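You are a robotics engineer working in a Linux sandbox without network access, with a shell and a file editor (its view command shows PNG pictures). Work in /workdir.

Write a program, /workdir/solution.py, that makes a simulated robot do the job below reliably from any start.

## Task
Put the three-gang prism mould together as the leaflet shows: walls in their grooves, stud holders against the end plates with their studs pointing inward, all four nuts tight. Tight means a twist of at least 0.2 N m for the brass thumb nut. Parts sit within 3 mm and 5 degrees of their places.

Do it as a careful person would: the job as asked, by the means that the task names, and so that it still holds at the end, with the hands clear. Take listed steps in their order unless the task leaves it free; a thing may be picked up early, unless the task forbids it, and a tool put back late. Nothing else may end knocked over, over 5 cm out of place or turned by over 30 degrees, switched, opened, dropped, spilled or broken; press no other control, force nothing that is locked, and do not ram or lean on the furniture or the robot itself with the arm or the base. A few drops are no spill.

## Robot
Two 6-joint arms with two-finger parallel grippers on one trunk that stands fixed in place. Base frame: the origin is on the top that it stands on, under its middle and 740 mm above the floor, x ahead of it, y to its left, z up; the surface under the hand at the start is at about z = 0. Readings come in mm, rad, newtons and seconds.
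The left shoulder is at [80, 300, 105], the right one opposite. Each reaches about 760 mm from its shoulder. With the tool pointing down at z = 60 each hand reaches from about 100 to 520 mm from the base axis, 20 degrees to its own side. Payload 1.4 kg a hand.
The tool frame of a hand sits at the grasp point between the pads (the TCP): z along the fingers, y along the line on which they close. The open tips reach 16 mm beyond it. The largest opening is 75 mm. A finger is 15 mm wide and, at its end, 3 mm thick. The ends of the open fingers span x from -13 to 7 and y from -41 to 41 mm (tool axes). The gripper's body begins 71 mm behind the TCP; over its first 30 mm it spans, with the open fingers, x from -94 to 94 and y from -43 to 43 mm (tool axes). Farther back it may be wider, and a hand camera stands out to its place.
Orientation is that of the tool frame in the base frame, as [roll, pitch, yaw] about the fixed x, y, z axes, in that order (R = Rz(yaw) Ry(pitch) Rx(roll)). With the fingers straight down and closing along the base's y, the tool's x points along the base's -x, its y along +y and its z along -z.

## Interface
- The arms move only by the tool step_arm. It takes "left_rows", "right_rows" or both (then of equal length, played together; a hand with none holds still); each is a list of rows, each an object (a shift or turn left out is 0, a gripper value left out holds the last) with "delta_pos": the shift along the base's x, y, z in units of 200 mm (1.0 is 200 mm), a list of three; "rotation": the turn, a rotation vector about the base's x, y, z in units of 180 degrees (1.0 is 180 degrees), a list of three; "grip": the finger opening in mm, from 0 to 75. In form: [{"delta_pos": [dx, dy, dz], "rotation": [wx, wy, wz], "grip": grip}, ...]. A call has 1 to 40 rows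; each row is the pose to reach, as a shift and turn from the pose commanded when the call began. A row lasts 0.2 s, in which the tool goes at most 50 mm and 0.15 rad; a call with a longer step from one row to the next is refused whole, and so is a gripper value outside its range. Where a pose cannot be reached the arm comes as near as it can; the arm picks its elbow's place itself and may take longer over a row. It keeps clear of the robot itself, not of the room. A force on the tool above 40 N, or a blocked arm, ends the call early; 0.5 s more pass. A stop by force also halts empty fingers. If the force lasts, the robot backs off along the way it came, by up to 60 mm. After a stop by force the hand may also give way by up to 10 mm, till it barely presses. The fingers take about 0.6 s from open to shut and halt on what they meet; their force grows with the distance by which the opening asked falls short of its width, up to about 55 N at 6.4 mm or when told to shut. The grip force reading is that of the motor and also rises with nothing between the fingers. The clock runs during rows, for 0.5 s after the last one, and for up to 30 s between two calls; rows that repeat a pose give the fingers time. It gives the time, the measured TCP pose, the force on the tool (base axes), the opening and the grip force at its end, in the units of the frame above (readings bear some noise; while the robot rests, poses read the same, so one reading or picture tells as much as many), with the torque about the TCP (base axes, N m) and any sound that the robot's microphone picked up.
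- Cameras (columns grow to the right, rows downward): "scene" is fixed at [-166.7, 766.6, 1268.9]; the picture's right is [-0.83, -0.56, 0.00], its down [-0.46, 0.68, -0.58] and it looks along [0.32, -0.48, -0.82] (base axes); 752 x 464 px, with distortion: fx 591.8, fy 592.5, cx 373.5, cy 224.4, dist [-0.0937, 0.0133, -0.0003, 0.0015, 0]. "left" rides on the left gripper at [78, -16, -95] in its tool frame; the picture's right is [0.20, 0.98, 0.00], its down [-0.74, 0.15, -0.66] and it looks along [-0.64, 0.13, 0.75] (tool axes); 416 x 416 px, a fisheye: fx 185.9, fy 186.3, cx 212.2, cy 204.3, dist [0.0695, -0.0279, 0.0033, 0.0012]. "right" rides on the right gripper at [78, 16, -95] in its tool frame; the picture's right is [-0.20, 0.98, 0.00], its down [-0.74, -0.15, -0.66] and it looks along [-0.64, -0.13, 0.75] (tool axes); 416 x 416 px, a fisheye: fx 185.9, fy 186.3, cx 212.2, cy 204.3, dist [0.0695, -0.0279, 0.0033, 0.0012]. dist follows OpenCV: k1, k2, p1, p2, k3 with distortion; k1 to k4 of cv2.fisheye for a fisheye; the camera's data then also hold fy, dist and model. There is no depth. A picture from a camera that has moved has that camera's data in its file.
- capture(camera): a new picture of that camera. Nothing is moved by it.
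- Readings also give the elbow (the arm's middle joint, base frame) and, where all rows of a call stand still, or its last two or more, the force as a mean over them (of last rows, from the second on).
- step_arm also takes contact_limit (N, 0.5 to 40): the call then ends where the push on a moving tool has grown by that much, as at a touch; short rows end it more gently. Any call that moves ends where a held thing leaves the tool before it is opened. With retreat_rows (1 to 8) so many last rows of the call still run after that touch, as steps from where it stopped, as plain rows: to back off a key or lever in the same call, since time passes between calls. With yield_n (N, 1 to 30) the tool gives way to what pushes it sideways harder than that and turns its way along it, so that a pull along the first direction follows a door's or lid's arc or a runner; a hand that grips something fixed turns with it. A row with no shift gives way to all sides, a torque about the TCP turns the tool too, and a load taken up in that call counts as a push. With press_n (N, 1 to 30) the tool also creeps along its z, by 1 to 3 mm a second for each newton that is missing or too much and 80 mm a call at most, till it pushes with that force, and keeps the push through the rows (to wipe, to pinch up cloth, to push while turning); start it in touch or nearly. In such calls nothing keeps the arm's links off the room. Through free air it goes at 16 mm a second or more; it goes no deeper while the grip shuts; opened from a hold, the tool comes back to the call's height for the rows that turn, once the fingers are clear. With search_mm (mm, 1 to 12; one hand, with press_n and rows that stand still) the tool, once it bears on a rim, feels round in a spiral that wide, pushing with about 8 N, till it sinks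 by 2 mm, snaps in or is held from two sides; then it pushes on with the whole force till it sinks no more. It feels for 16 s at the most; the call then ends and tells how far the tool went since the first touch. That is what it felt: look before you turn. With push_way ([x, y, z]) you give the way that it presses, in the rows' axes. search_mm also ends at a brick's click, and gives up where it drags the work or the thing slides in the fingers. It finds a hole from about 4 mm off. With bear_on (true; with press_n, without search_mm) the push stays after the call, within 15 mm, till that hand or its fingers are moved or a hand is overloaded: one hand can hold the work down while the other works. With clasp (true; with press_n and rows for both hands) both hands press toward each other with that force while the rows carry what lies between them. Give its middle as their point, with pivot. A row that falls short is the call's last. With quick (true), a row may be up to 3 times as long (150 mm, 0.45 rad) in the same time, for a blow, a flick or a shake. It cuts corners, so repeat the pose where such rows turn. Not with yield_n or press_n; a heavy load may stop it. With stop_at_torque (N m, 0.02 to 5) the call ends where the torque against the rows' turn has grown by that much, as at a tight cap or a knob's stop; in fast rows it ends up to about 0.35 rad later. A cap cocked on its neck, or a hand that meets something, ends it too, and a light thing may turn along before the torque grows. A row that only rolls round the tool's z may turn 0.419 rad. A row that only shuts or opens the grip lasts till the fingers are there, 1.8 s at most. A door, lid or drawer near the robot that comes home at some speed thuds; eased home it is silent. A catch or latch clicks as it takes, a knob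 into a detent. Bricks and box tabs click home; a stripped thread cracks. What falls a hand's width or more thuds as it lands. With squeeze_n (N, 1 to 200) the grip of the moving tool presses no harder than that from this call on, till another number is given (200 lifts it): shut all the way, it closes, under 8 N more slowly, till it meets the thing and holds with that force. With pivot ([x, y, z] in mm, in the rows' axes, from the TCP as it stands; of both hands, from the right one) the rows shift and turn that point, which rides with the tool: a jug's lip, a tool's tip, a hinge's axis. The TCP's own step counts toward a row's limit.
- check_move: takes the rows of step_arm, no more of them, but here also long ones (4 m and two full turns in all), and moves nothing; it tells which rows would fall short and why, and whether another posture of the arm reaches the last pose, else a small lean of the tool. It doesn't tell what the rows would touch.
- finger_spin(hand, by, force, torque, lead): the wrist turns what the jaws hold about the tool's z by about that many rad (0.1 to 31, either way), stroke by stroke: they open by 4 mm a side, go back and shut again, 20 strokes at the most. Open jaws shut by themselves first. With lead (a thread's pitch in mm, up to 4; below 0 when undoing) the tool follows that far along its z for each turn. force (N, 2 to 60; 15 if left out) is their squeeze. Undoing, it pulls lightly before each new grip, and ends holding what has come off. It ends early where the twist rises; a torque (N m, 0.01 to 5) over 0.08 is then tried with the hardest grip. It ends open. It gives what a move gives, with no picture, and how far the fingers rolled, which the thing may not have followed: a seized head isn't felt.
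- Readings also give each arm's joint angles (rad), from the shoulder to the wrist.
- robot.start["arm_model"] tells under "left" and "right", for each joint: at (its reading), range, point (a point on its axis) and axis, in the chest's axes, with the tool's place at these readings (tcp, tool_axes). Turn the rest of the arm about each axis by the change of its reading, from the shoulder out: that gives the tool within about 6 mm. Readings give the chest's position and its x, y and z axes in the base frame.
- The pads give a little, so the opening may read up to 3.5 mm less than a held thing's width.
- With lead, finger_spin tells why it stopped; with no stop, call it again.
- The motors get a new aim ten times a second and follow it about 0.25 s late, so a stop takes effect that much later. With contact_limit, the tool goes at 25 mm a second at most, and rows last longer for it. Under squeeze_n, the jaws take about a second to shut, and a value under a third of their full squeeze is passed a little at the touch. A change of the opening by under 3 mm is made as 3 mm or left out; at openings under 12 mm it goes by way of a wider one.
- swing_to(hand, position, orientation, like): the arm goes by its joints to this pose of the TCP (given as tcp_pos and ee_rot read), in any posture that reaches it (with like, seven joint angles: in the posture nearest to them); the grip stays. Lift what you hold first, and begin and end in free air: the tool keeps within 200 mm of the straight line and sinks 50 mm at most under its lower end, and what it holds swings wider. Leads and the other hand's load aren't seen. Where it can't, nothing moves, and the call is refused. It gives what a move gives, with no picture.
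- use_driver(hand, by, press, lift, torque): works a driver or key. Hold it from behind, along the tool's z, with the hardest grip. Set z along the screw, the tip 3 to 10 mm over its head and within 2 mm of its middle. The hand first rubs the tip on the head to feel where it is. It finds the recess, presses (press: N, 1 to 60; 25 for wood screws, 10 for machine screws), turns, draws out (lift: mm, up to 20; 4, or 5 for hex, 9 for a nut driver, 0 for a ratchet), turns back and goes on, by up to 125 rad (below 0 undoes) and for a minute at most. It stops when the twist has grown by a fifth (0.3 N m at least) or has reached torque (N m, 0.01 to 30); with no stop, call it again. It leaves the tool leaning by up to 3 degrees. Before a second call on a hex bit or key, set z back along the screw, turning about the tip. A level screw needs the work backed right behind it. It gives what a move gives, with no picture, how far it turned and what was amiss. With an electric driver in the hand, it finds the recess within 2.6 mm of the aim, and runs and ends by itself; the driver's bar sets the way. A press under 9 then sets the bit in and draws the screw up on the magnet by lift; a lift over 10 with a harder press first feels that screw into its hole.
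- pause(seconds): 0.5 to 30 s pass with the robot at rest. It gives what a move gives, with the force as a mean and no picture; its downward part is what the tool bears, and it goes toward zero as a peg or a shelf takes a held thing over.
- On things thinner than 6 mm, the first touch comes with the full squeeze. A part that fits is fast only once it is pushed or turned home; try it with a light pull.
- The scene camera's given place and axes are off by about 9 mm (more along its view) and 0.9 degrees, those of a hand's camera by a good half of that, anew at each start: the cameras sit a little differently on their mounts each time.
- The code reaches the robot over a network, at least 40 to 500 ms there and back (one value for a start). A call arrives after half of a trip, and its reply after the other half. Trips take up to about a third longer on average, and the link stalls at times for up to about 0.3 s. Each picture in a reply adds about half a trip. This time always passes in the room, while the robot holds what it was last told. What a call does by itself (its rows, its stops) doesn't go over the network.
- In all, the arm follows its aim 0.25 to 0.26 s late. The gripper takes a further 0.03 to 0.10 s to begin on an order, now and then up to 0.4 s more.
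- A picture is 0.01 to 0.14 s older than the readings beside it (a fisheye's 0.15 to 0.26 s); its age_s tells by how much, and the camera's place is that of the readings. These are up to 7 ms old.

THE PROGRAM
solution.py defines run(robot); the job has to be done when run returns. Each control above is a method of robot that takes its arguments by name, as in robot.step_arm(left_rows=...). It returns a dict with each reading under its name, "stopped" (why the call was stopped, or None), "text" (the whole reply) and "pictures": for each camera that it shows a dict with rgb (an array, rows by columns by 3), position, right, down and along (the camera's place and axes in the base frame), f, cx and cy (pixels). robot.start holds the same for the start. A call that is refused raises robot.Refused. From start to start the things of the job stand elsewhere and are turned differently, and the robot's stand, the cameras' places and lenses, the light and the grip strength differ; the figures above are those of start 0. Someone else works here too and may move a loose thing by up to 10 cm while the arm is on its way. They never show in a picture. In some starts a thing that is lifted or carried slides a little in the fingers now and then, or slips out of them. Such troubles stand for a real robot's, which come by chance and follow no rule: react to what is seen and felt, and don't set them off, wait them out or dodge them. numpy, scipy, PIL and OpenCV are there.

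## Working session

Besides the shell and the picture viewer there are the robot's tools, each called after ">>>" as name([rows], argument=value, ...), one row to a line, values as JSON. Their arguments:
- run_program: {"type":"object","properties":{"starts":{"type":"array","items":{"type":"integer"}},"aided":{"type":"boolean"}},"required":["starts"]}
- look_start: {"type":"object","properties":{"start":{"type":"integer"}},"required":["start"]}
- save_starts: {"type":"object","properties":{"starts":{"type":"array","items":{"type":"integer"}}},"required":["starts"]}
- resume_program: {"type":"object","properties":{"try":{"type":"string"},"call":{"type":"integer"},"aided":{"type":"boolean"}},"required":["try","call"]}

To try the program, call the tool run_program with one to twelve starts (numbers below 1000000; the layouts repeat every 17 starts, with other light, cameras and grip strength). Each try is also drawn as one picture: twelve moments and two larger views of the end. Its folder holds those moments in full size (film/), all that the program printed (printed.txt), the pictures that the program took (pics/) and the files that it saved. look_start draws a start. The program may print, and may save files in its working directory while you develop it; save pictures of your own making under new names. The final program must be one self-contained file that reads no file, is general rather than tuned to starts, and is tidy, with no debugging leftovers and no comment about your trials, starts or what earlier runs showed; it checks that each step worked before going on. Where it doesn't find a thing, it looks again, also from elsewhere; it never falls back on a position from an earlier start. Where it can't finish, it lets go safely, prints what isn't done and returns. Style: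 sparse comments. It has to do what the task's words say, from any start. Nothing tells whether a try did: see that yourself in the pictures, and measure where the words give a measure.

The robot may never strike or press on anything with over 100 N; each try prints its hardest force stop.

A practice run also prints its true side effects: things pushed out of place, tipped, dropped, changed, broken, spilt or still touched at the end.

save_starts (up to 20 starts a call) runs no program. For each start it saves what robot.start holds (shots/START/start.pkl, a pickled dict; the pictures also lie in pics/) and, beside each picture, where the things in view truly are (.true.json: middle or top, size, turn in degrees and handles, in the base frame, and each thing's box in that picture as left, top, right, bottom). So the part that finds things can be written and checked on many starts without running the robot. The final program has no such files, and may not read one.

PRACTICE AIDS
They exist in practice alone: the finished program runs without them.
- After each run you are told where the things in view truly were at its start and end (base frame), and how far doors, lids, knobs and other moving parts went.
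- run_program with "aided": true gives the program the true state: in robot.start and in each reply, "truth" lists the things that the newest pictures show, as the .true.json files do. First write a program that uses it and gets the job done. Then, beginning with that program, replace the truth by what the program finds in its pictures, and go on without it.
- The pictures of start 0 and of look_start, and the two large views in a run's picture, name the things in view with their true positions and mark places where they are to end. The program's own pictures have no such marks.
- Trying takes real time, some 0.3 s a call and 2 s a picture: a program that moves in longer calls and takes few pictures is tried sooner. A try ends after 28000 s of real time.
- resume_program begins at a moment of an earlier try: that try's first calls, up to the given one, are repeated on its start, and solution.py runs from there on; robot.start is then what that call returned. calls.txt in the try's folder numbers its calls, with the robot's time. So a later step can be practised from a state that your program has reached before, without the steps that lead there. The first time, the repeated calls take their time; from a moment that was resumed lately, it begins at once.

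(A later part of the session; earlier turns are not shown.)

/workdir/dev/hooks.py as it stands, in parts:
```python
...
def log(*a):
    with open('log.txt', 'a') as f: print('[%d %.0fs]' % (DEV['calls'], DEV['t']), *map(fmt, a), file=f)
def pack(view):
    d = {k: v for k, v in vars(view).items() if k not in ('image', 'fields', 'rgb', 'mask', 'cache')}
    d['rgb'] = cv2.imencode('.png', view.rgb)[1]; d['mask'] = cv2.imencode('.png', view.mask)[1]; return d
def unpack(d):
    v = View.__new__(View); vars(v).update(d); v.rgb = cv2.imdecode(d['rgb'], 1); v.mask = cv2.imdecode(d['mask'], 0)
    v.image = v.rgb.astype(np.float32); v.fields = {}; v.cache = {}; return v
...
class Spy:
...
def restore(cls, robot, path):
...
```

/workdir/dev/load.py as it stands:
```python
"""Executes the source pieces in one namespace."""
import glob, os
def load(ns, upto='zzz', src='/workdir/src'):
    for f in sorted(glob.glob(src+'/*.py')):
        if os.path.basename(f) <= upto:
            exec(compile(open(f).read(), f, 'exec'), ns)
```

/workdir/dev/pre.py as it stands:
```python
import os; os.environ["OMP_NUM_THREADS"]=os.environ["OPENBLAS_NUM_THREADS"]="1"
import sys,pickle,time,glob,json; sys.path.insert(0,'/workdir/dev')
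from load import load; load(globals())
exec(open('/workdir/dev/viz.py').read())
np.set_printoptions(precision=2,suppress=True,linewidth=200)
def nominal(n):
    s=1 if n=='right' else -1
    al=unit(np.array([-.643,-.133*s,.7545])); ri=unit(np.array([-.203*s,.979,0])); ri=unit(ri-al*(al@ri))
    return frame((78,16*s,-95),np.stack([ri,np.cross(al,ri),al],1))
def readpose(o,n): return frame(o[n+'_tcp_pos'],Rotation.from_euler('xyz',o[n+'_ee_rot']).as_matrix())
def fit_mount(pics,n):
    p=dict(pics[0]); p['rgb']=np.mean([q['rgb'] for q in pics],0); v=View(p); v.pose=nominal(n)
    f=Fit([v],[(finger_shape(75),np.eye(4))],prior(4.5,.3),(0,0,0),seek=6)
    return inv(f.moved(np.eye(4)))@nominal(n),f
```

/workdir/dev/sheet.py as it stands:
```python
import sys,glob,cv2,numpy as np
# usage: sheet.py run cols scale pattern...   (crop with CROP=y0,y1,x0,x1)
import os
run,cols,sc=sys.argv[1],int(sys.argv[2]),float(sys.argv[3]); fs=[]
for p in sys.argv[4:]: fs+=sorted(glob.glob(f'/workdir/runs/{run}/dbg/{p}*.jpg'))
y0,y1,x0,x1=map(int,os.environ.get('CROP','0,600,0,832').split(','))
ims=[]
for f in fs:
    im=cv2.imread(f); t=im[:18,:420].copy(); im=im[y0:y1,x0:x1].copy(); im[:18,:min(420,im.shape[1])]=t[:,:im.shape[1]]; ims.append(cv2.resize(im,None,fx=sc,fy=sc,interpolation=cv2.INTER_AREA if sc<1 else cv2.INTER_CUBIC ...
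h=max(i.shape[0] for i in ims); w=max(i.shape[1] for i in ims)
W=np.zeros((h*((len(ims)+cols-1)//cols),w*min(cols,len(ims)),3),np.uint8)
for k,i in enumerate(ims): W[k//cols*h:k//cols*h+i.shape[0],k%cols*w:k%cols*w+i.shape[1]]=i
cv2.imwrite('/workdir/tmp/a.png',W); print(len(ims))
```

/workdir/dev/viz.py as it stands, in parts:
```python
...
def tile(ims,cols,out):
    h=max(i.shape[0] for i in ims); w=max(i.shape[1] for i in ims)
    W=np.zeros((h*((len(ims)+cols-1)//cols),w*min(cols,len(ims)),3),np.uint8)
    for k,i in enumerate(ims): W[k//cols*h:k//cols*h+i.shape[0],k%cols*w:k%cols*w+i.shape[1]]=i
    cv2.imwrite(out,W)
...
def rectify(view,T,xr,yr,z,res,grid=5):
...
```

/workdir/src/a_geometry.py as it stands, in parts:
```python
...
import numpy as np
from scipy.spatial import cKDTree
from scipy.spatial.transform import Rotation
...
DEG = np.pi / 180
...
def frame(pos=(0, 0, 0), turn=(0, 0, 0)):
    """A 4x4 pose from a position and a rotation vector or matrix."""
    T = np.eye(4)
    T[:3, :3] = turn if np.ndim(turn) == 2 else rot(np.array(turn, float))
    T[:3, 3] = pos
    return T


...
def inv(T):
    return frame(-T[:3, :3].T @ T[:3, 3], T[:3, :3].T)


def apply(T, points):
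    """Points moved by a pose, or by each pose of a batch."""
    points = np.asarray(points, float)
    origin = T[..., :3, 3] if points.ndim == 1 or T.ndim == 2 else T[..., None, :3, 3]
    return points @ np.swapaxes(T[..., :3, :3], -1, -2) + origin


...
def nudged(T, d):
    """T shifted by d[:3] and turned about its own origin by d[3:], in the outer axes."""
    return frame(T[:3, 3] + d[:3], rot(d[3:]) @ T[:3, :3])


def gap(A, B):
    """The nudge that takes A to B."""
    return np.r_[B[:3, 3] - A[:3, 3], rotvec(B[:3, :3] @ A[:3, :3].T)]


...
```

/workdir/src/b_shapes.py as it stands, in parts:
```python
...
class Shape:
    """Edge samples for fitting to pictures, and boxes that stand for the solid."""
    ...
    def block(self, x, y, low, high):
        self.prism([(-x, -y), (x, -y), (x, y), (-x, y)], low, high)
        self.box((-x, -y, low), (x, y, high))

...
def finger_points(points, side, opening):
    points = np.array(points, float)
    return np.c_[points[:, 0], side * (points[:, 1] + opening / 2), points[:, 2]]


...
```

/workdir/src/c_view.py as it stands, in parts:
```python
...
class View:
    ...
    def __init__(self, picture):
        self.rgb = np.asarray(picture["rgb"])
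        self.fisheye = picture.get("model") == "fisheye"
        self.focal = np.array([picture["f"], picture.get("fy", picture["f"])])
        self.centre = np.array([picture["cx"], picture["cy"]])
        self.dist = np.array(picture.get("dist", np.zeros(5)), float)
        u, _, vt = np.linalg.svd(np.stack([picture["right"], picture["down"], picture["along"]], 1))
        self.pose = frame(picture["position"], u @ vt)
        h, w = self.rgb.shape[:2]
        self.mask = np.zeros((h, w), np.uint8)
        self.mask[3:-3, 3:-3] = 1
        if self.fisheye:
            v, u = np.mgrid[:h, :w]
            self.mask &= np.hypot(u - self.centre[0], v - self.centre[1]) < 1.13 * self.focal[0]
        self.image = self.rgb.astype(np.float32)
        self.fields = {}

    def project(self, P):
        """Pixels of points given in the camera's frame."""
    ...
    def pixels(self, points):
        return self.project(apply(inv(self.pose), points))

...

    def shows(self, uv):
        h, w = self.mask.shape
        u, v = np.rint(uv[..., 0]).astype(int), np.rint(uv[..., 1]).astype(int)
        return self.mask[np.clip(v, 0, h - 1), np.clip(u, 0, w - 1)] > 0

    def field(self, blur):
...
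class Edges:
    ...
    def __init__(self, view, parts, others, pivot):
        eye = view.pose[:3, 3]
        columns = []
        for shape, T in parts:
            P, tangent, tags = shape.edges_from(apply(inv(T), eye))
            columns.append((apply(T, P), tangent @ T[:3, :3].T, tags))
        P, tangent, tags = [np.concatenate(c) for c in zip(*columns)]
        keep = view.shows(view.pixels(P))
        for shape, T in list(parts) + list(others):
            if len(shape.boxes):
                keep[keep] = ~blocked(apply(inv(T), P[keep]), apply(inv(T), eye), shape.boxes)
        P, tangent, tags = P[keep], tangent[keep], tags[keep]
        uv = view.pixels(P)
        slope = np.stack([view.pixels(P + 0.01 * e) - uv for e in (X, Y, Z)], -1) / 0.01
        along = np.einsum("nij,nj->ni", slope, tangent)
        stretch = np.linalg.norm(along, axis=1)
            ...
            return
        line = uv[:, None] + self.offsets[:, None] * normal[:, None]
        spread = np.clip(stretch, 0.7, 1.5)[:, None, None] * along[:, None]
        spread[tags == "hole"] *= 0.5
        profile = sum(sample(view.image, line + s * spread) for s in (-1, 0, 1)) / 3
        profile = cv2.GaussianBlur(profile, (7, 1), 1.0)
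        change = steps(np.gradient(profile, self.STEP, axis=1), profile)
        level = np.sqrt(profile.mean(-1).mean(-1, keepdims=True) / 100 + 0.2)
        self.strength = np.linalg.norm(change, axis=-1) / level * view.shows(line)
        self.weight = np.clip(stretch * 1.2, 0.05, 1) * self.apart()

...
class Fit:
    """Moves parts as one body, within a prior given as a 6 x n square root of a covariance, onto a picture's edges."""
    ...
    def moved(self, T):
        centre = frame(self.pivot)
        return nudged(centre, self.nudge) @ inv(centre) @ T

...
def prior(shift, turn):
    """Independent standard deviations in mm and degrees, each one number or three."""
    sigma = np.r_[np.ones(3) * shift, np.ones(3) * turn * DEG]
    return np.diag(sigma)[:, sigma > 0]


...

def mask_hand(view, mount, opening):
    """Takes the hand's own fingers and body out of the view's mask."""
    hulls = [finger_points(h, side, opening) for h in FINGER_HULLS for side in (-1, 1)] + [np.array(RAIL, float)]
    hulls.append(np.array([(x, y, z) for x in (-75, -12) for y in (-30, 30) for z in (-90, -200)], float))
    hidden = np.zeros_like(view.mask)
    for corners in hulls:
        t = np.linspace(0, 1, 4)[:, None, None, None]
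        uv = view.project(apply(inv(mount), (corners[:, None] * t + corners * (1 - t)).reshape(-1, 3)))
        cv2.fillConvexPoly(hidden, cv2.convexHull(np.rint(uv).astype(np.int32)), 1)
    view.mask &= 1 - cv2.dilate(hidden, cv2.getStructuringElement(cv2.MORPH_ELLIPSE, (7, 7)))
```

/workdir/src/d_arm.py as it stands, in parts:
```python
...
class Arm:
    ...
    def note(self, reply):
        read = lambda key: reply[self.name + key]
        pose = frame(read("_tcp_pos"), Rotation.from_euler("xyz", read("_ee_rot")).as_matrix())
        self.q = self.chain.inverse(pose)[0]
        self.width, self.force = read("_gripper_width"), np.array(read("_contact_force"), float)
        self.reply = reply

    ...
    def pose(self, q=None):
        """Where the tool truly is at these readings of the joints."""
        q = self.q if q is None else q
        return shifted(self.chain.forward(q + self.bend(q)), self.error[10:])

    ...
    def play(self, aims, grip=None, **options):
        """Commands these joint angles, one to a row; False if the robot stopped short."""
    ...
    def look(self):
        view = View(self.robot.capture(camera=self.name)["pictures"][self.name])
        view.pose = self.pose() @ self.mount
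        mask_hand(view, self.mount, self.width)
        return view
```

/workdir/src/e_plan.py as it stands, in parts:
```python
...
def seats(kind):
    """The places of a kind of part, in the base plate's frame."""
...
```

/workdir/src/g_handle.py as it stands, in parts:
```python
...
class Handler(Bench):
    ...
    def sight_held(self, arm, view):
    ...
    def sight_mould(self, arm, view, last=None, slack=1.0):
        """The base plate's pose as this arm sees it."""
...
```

View /workdir/tmp/a.png

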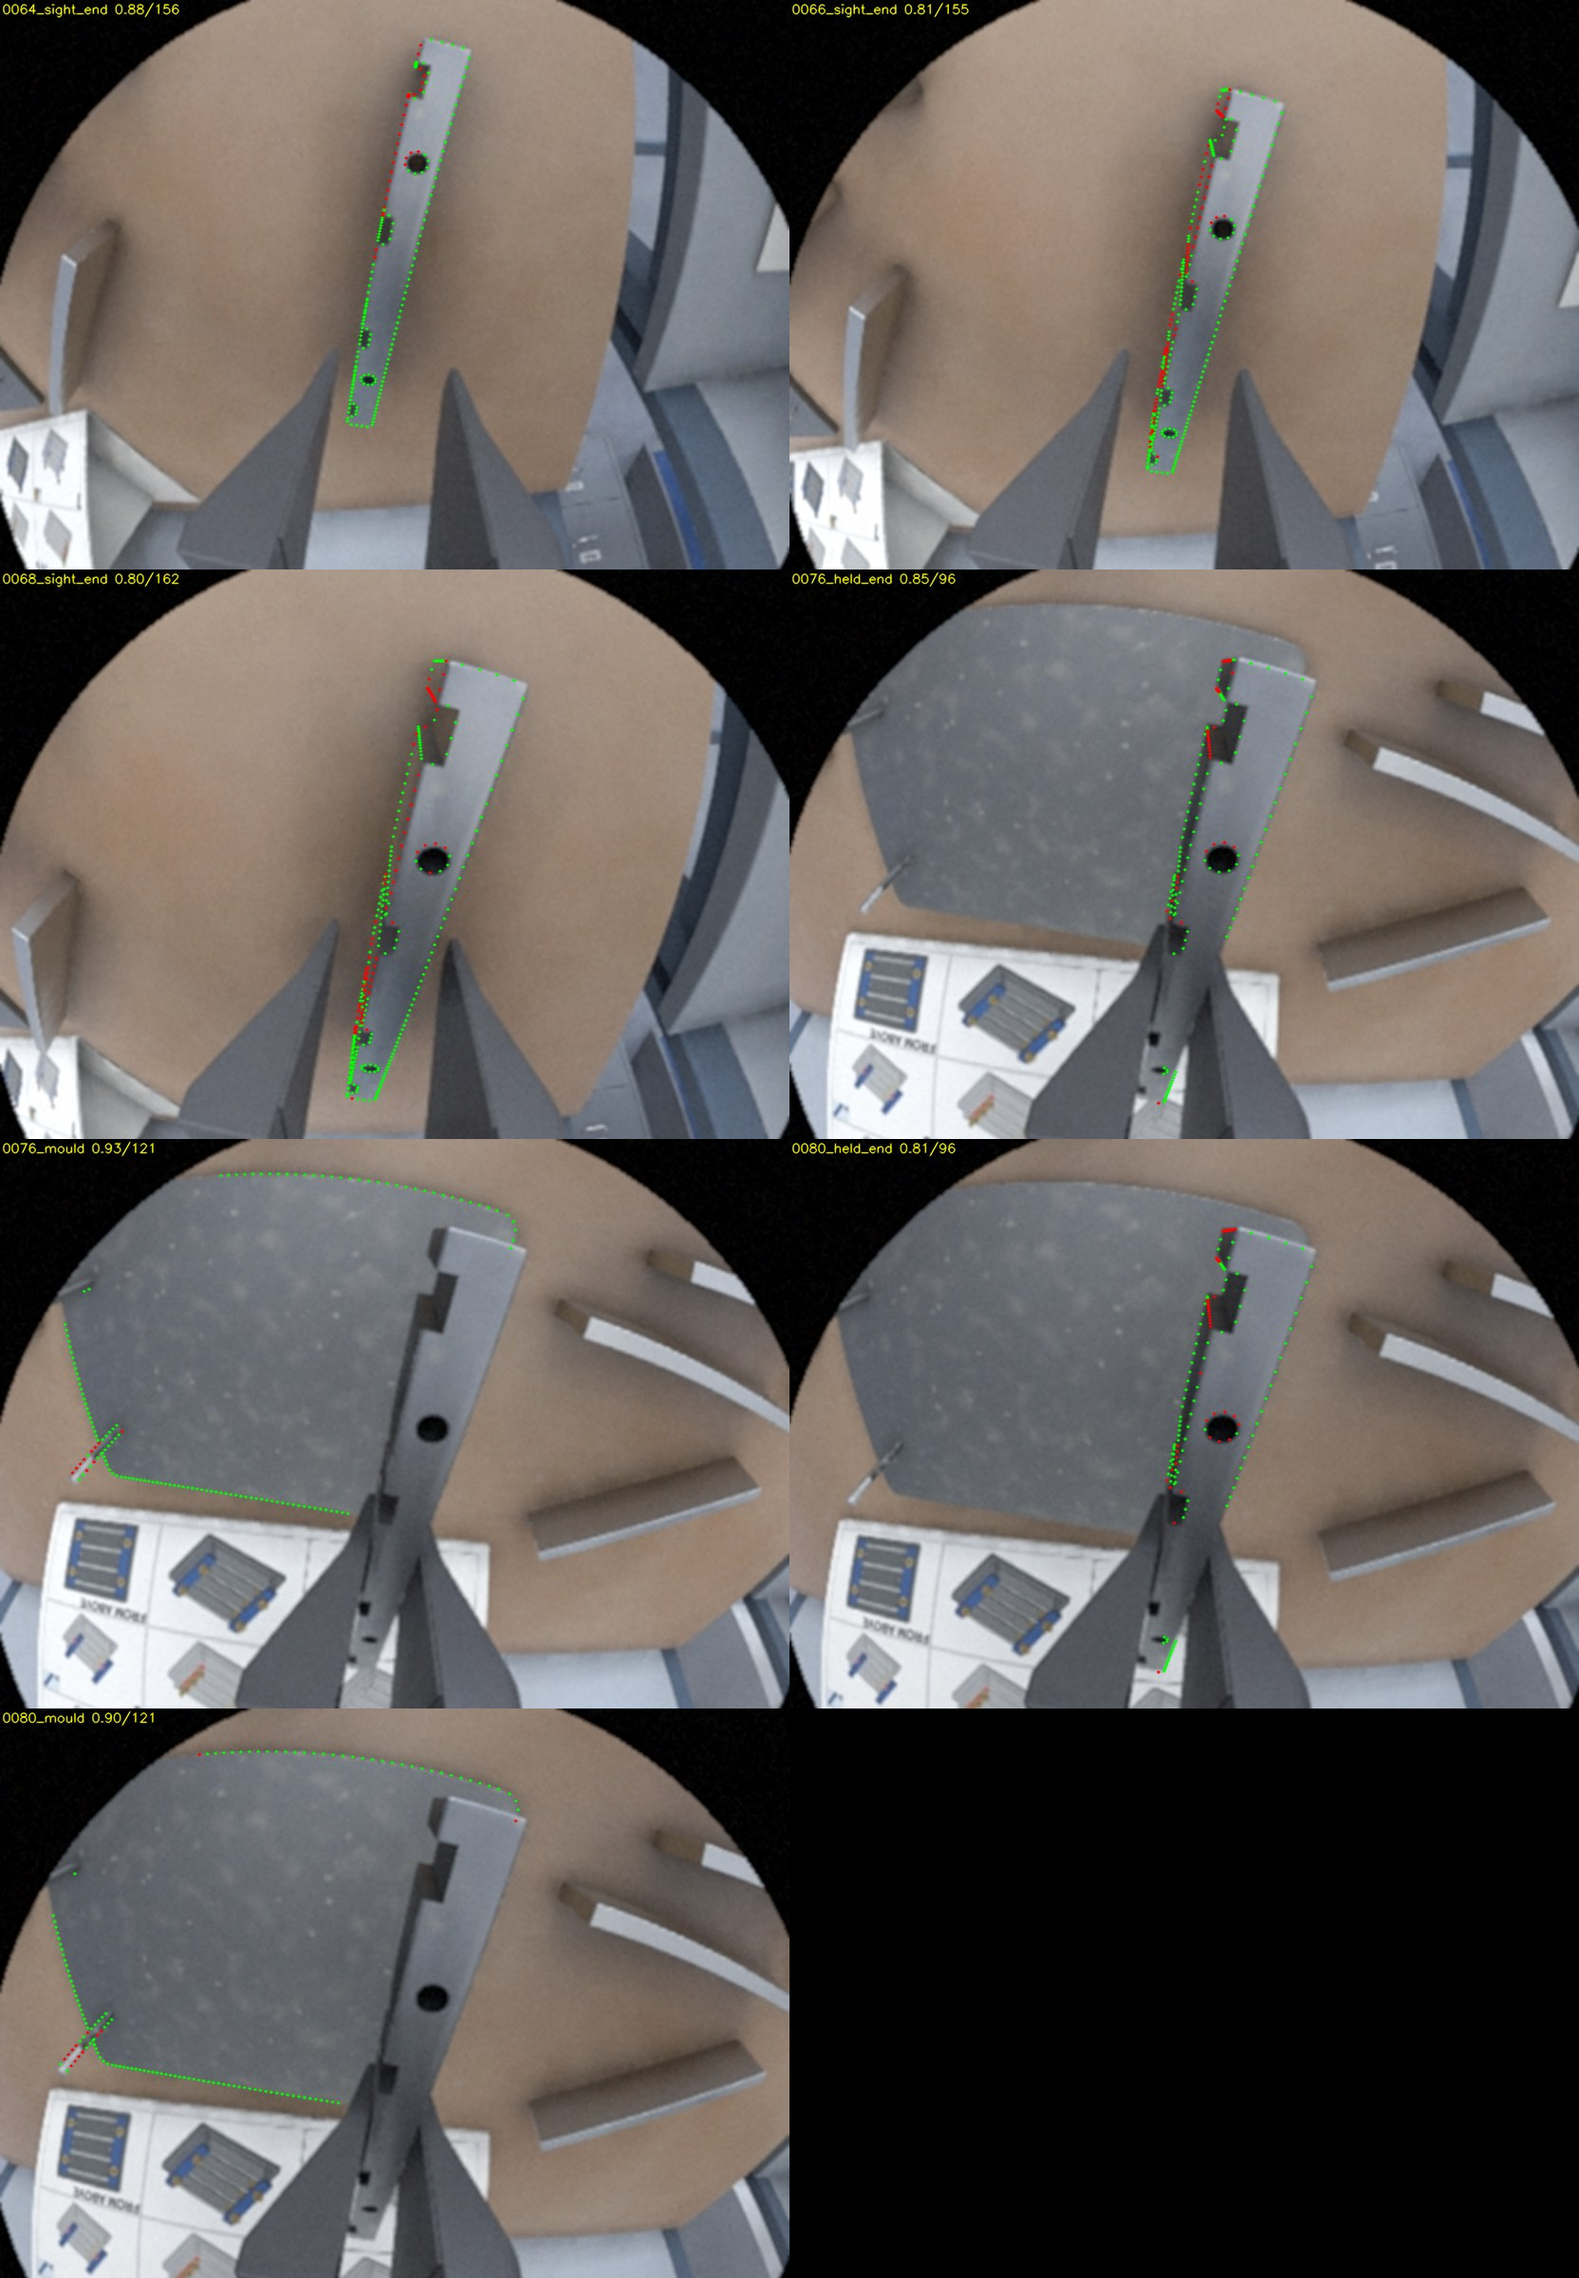

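```bash
cd /workdir; python3 - <<'E'
p='src/c_view.py'; s=open(p).read()
a=s.index('def mask_hand(')
s=s[:a]+'''def mask_hand(view, mount, opening):
    """Takes the hand's own fingers and body out of the view's mask, and notes how far off they are."""
    hulls = [finger_points(h, side, opening) for h in FINGER_HULLS for side in (-1, 1)] + [np.array(RAIL, float)]
    hulls.append(np.array([(x, y, z) for x in (-75, -12) for y in (-30, 30) for z in (-90, -200)], float))
    hidden = np.zeros_like(view.mask)
    for corners in hulls:
        corners = apply(inv(mount), corners)
        t = np.linspace(0, 1, 4)[:, None, None, None]
        uv = view.project((corners[:, None] * t + corners * (1 - t)).reshape(-1, 3))
        cv2.fillConvexPoly(hidden, cv2.convexHull(np.rint(uv).astype(np.int32)), 1)
        view.hand.append(ConvexHull(corners).equations)
    view.clear = view.mask & (1 - cv2.dilate(hidden, cv2.getStructuringElement(cv2.MORPH_ELLIPSE, (7, 7))))
'''
s=s.replace('''        self.image = self.rgb.astype(np.float32)
        self.fields = {}
''','''        self.clear, self.hand = self.mask, []
        self.image = self.rgb.astype(np.float32)
        self.fields = {}
''')
s=s.replace('''    def shows(self, uv):
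        h, w = self.mask.shape
        u, v = np.rint(uv[..., 0]).astype(int), np.rint(uv[..., 1]).astype(int)
        return self.mask[np.clip(v, 0, h - 1), np.clip(u, 0, w - 1)] > 0
''','''    def shows(self, uv, mask):
        h, w = mask.shape
        u, v = np.rint(uv[..., 0]).astype(int), np.rint(uv[..., 1]).astype(int)
        return mask[np.clip(v, 0, h - 1), np.clip(u, 0, w - 1)] > 0

    def sees(self, points):
        """Which points lie in the picture and not behind the hand."""
        P = apply(inv(self.pose), points)
        uv = self.project(P)
        seen = self.shows(uv, self.mask) & (P[:, 2] > 0)
        for planes in self.hand:
            doubt = np.flatnonzero(seen & ~self.shows(uv, self.clear))
            rate = P[doubt] @ planes[:, :3].T
            t = (1.2 - planes[:, 3]) / np.where(np.abs(rate) < 1e-9, 1e-9, rate)
            enter, leave = np.where(rate < 0, t, 0).max(1), np.where(rate < 0, 1, t).min(1)
            seen[doubt] = enter > np.minimum(leave, 1)
        return seen
''')
s=s.replace("keep = view.shows(view.pixels(P))","keep = view.sees(P)").replace("view.shows(line)","view.shows(line, view.mask)")
open(p,'w').write(s)
p='src/a_geometry.py'; s=open(p).read()
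s=s.replace("from scipy.spatial import cKDTree","from scipy.spatial import ConvexHull, cKDTree"); open(p,'w').write(s)
p='dev/hooks.py'; s=open(p).read()
s=s.replace("'mask', 'cache')}","'mask', 'clear', 'cache')}").replace("d['mask'] = cv2.imencode('.png', view.mask)[1]; return d","d['mask'] = cv2.imencode('.png', view.mask)[1]; d['clear'] = cv2.imencode('.png', view.clear)[1]; return d").replace("v.mask = cv2.imdecode(d['mask'], 0)","v.mask = cv2.imdecode(d['mask'], 0); v.clear = cv2.imdecode(d['clear'], 0)")
s+='''
def resume(cls, robot, run, call):
    b = restore(cls, Spy(robot), '/workdir/runs/%s/ckpt/%d.pkl' % (run, call))
    for a in b.arms: a.note(robot.start)
    return b
def refit(path, k=0, **kw):
    d = pickle.load(open(path, 'rb')); v = unpack(d['view']); f = d['fits'][k]; S = lambda l: [(SHAPES[n], T) for n, T in l]
    return v, Fit([v], S(f['parts']), f['spread'], f['pivot'], S(f['others']), **dict(f['kw'], **kw)), d
'''
open(p,'w').write(s)
E
cat > solution.py <<'E'
exec(open('/workdir/dev/pre.py').read())
exec(open('/workdir/dev/hooks.py').read())

def rel(b, a, S, B):
    v = a.look(); b.sight_held(a, v); B2 = b.sight_mould(a, v, B, 1)
    d = gap(S, inv(B2) @ a.pose() @ a.held); log('REL', d[:3], d[3:] / DEG, a.force); return B2

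def run(robot):
    b = resume(Handler, robot, '007_start0', 100); a = b.arms[0]; S = seats('end')[0]
    B = rel(b, a, S, None); B = rel(b, a, S, B)
    t0 = time.time()
    a.play([a.aim] * 2, press_n=8, search_mm=4, push_way=[0, 0, -1])
    log(time.time() - t0, (a.aim - a.q) * 1000)
    B = rel(b, a, S, B)
    a.play([a.aim] * 2); log((a.aim - a.q) * 1000)
    B = rel(b, a, S, B)
E
python3 -c "
exec(open('solution.py').read())"
```

```text
(no output)
```

>>> resume_program(try="007_start0", call=100)

```text
start 0: the program ran to its end; ended at 150 s after 6 calls; force stops 0; side effects: gang end is still touched; picture: runs/008_start0/film.png
truly, at the start (base frame, mm): studded base plate middle [385.0, -34.0, 34.0], turned -96.0 degrees; grooved end plate middle [460.0, 462.0, 20.0], turned 65.0 degrees; grooved end plate middle [245.0, 380.0, 20.0], turned -90.0 degrees; mould wall middle [199.0, 246.0, 20.0], turned -115.0 degrees; mould wall middle [278.0, 263.0, 20.0], turned -80.0 degrees; mould wall middle [338.0, 222.0, 20.0], turned -91.0 degrees; mould wall middle [442.0, 245.0, 20.0], turned 120.0 degrees; brass stud holder middle [244.0, -222.0, 28.0], turned -93.0 degrees; brass stud holder middle [241.0, -282.0, 28.0], turned -93.0 degrees; brass stud holder middle [238.0, -342.0, 28.0], turned -93.0 degrees; brass stud holder middle [316.0, -211.0, 28.0], turned 87.0 degrees; brass stud holder middle [313.0, -271.0, 28.0], turned 87.0 degrees; brass stud holder middle [310.0, -331.0, 28.0], turned 87.0 degrees; blue clamp bar middle [388.0, -407.0, 5.0], turned -91.0 degrees; blue clamp bar middle [295.0, -561.0, 5.0], turned 117.0 degrees; brass thumb nut middle [138.0, 49.0, 8.0], turned 83.0 degrees
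truly, at the end (base frame, mm): studded base plate middle [385.0, -34.0, 34.0], turned -96.0 degrees; grooved end plate middle [395.0, 60.0, 30.0], turned 84.0 degrees; grooved end plate middle [245.0, 380.0, 20.0], turned -90.0 degrees; mould wall middle [199.0, 246.0, 20.0], turned -115.0 degrees; mould wall middle [278.0, 263.0, 20.0], turned -80.0 degrees; mould wall middle [338.0, 222.0, 20.0], turned -91.0 degrees; mould wall middle [442.0, 245.0, 20.0], turned 120.0 degrees; brass stud holder middle [244.0, -222.0, 28.0], turned -93.0 degrees; brass stud holder middle [241.0, -282.0, 28.0], turned -93.0 degrees; brass stud holder middle [238.0, -342.0, 28.0], turned -93.0 degrees; brass stud holder middle [316.0, -211.0, 28.0], turned 87.0 degrees; brass stud holder middle [313.0, -271.0, 28.0], turned 87.0 degrees; brass stud holder middle [310.0, -331.0, 28.0], turned 87.0 degrees; blue clamp bar middle [388.0, -407.0, 5.0], turned -91.0 degrees; blue clamp bar middle [295.0, -561.0, 5.0], turned 117.0 degrees; brass thumb nut middle [138.0, 49.0, 8.0], turned 83.0 degrees
```

```bash
cd /workdir; cat runs/008_start0/log.txt; CROP=0,720,200,700 python3 dev/sheet.py 008_start0 3 1.1 0102_held 0104_held 0106_held
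```

```text
[101 0s] held [0.12 0.08 2.47] [ 0.12 -0.53  0.07] 0.81 115.56 at [ 0.95  0.02 31.92]
[101 0s] mould [-2.16  0.93 -1.47] [0.42 0.7  0.06] 0.94 121.16
[101 0s] REL [-0.27 -1.5  56.29] [-0.8   0.4   0.02] [ 1.3 -1.8 -7.6]
[102 0s] held [ 0.77 -0.01 -0.  ] [ 0.13 -0.37  0.08] 0.85 113.92 at [ 1.51 -0.07 31.93]
[102 0s] mould [ 0.1   0.16 -0.11] [-0.04  0.05 -0.01] 0.93 121.15
[102 0s] REL [-0.5  -0.89 56.35] [-1.22  0.48 -0.06] [ 1.3 -1.8 -7.6]
[103 149s] STOPPED stopped in row 2 (left hand): it sank and bears again, or is held from two sides; the commanded pose is now the measured one
[103 149s] TEXT the left tool went since the first touch: [0.9, 1.7, -58.3] | stopped in row 2 (left hand): it sank and bears again, or is held from two sides; the commanded pose is now the measured one
[103 149s] 19.28 [  0.   -34.28 -21.27   1.46  -8.15   0.59]
[104 149s] held [-0.76  0.13  0.12] [ 0.05  1.82 -0.15] 0.84 116.89 at [ 1.77  0.03 31.98]
[104 149s] mould [-0.09 -0.11 -2.04] [-0.24 -0.05 -0.38] 0.96 140.72
[104 149s] REL [ 0.31 -2.06 -1.83] [-0.67 -0.63 -0.39] [ 0.  -0.1 -1. ]
[105 150s] [ -0.19 -34.53 -20.87   1.3   -8.18   0.4 ]
[106 150s] held [-0.02  0.02 -0.  ] [ 0.08  0.03 -0.04] 0.84 117.08 at [ 1.76  0.01 31.98]
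[106 150s] mould [-0.01 -0.01 -0.14] [-0.03 -0.04 -0.03] 0.96 140.74
[106 150s] REL [ 0.22 -2.06 -1.68] [-0.59 -0.58 -0.33] [-0.2  0.1 -0.4]
3
```

View /workdir/tmp/a.png

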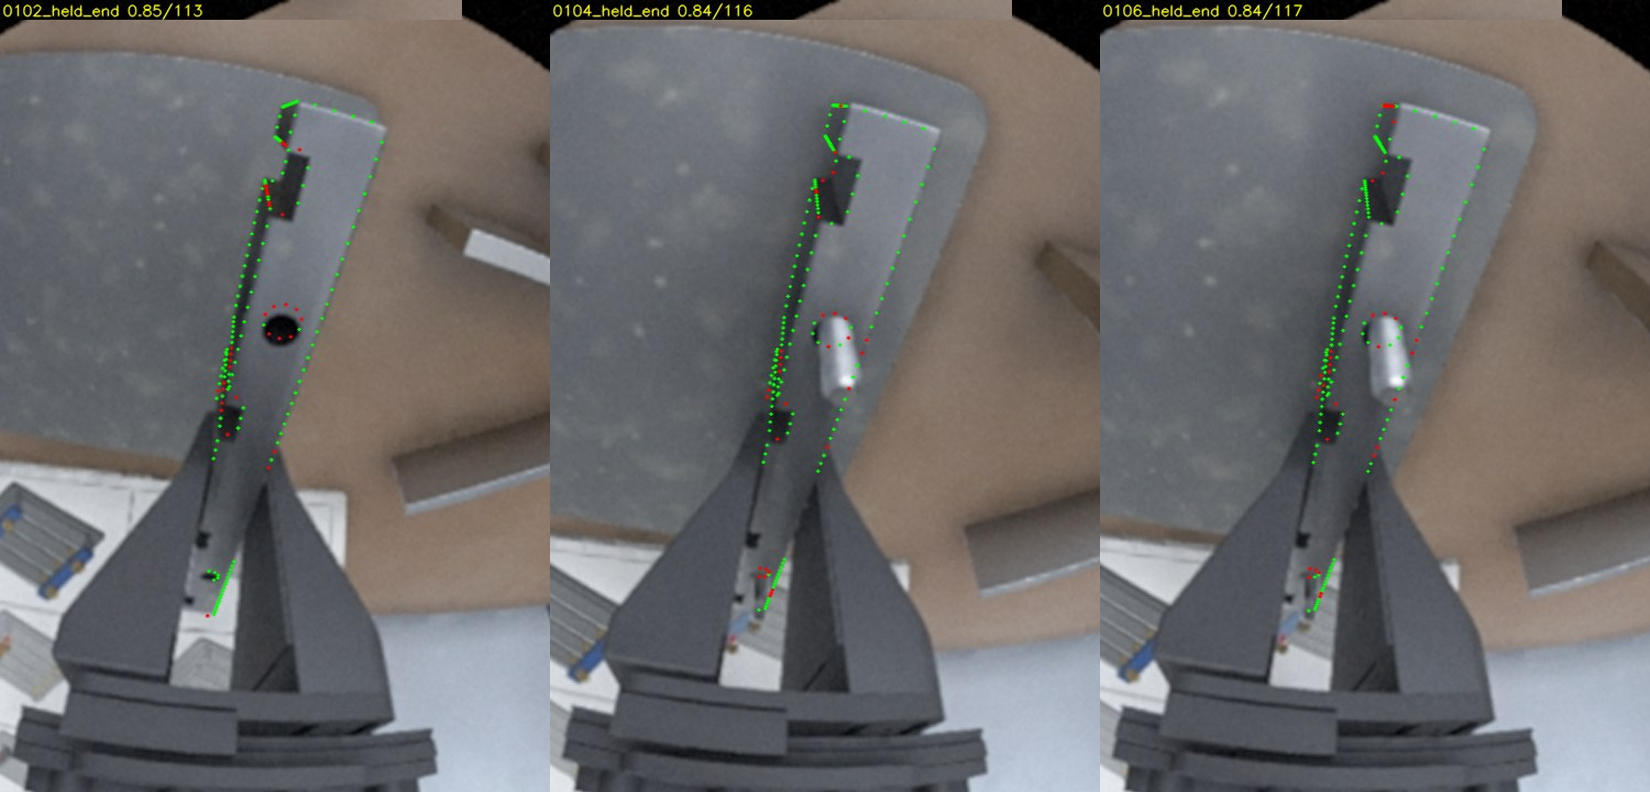

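```bash
cd /workdir; cat > tmp/t3.py <<'E'
exec(open('/workdir/dev/pre.py').read())
exec(open('/workdir/dev/hooks.py').read())
plain=Shape(); plain.block(88,7,0,40); keep=plain.tags=='top'; plain.samples=plain.samples[keep]; plain.tags=plain.tags[keep]
ims=[]
for f in ['0064_sight_end','0066_sight_end','0068_sight_end']:
    d=pickle.load(open(f'runs/007_start0/dbg/{f}.pkl','rb')); d['view']['clear']=d['view']['mask']; d['view']['hand']=[]; v=unpack(d['view']); F=d['fits'][0]
    c=frame(F['pivot']); T=nudged(c,F['nudge'])@inv(c)@F['parts'][0][1]
    g=Fit([v],[(plain,T)],prior(2,.15),T[:3,3],seek=False); T=g.moved(T); print(g.nudge,g.support,apply(inv(T),v.pose[:3,3]),T[:3,2])
    ims.append(rectify(v,T,(-95,95),(-11,11),40,.1,5))
tile(ims,1,'tmp/a.png')
E
python3 tmp/t3.py
```

```text
[-0.03  0.07 -0.5  -0.   -0.   -0.  ] 0.8552385994729168 [ 73.82   6.69 156.83] [ 0.   -0.01  1.  ]
[ 0.04  0.17 -0.74 -0.   -0.    0.  ] 0.8878471540645418 [ 85.26  14.32 140.73] [-0. -0.  1.]
[ 0.14  0.84 -3.1  -0.   -0.   -0.  ] 0.9038154325278714 [ 86.18  13.2  108.55] [-0. -0.  1.]
```

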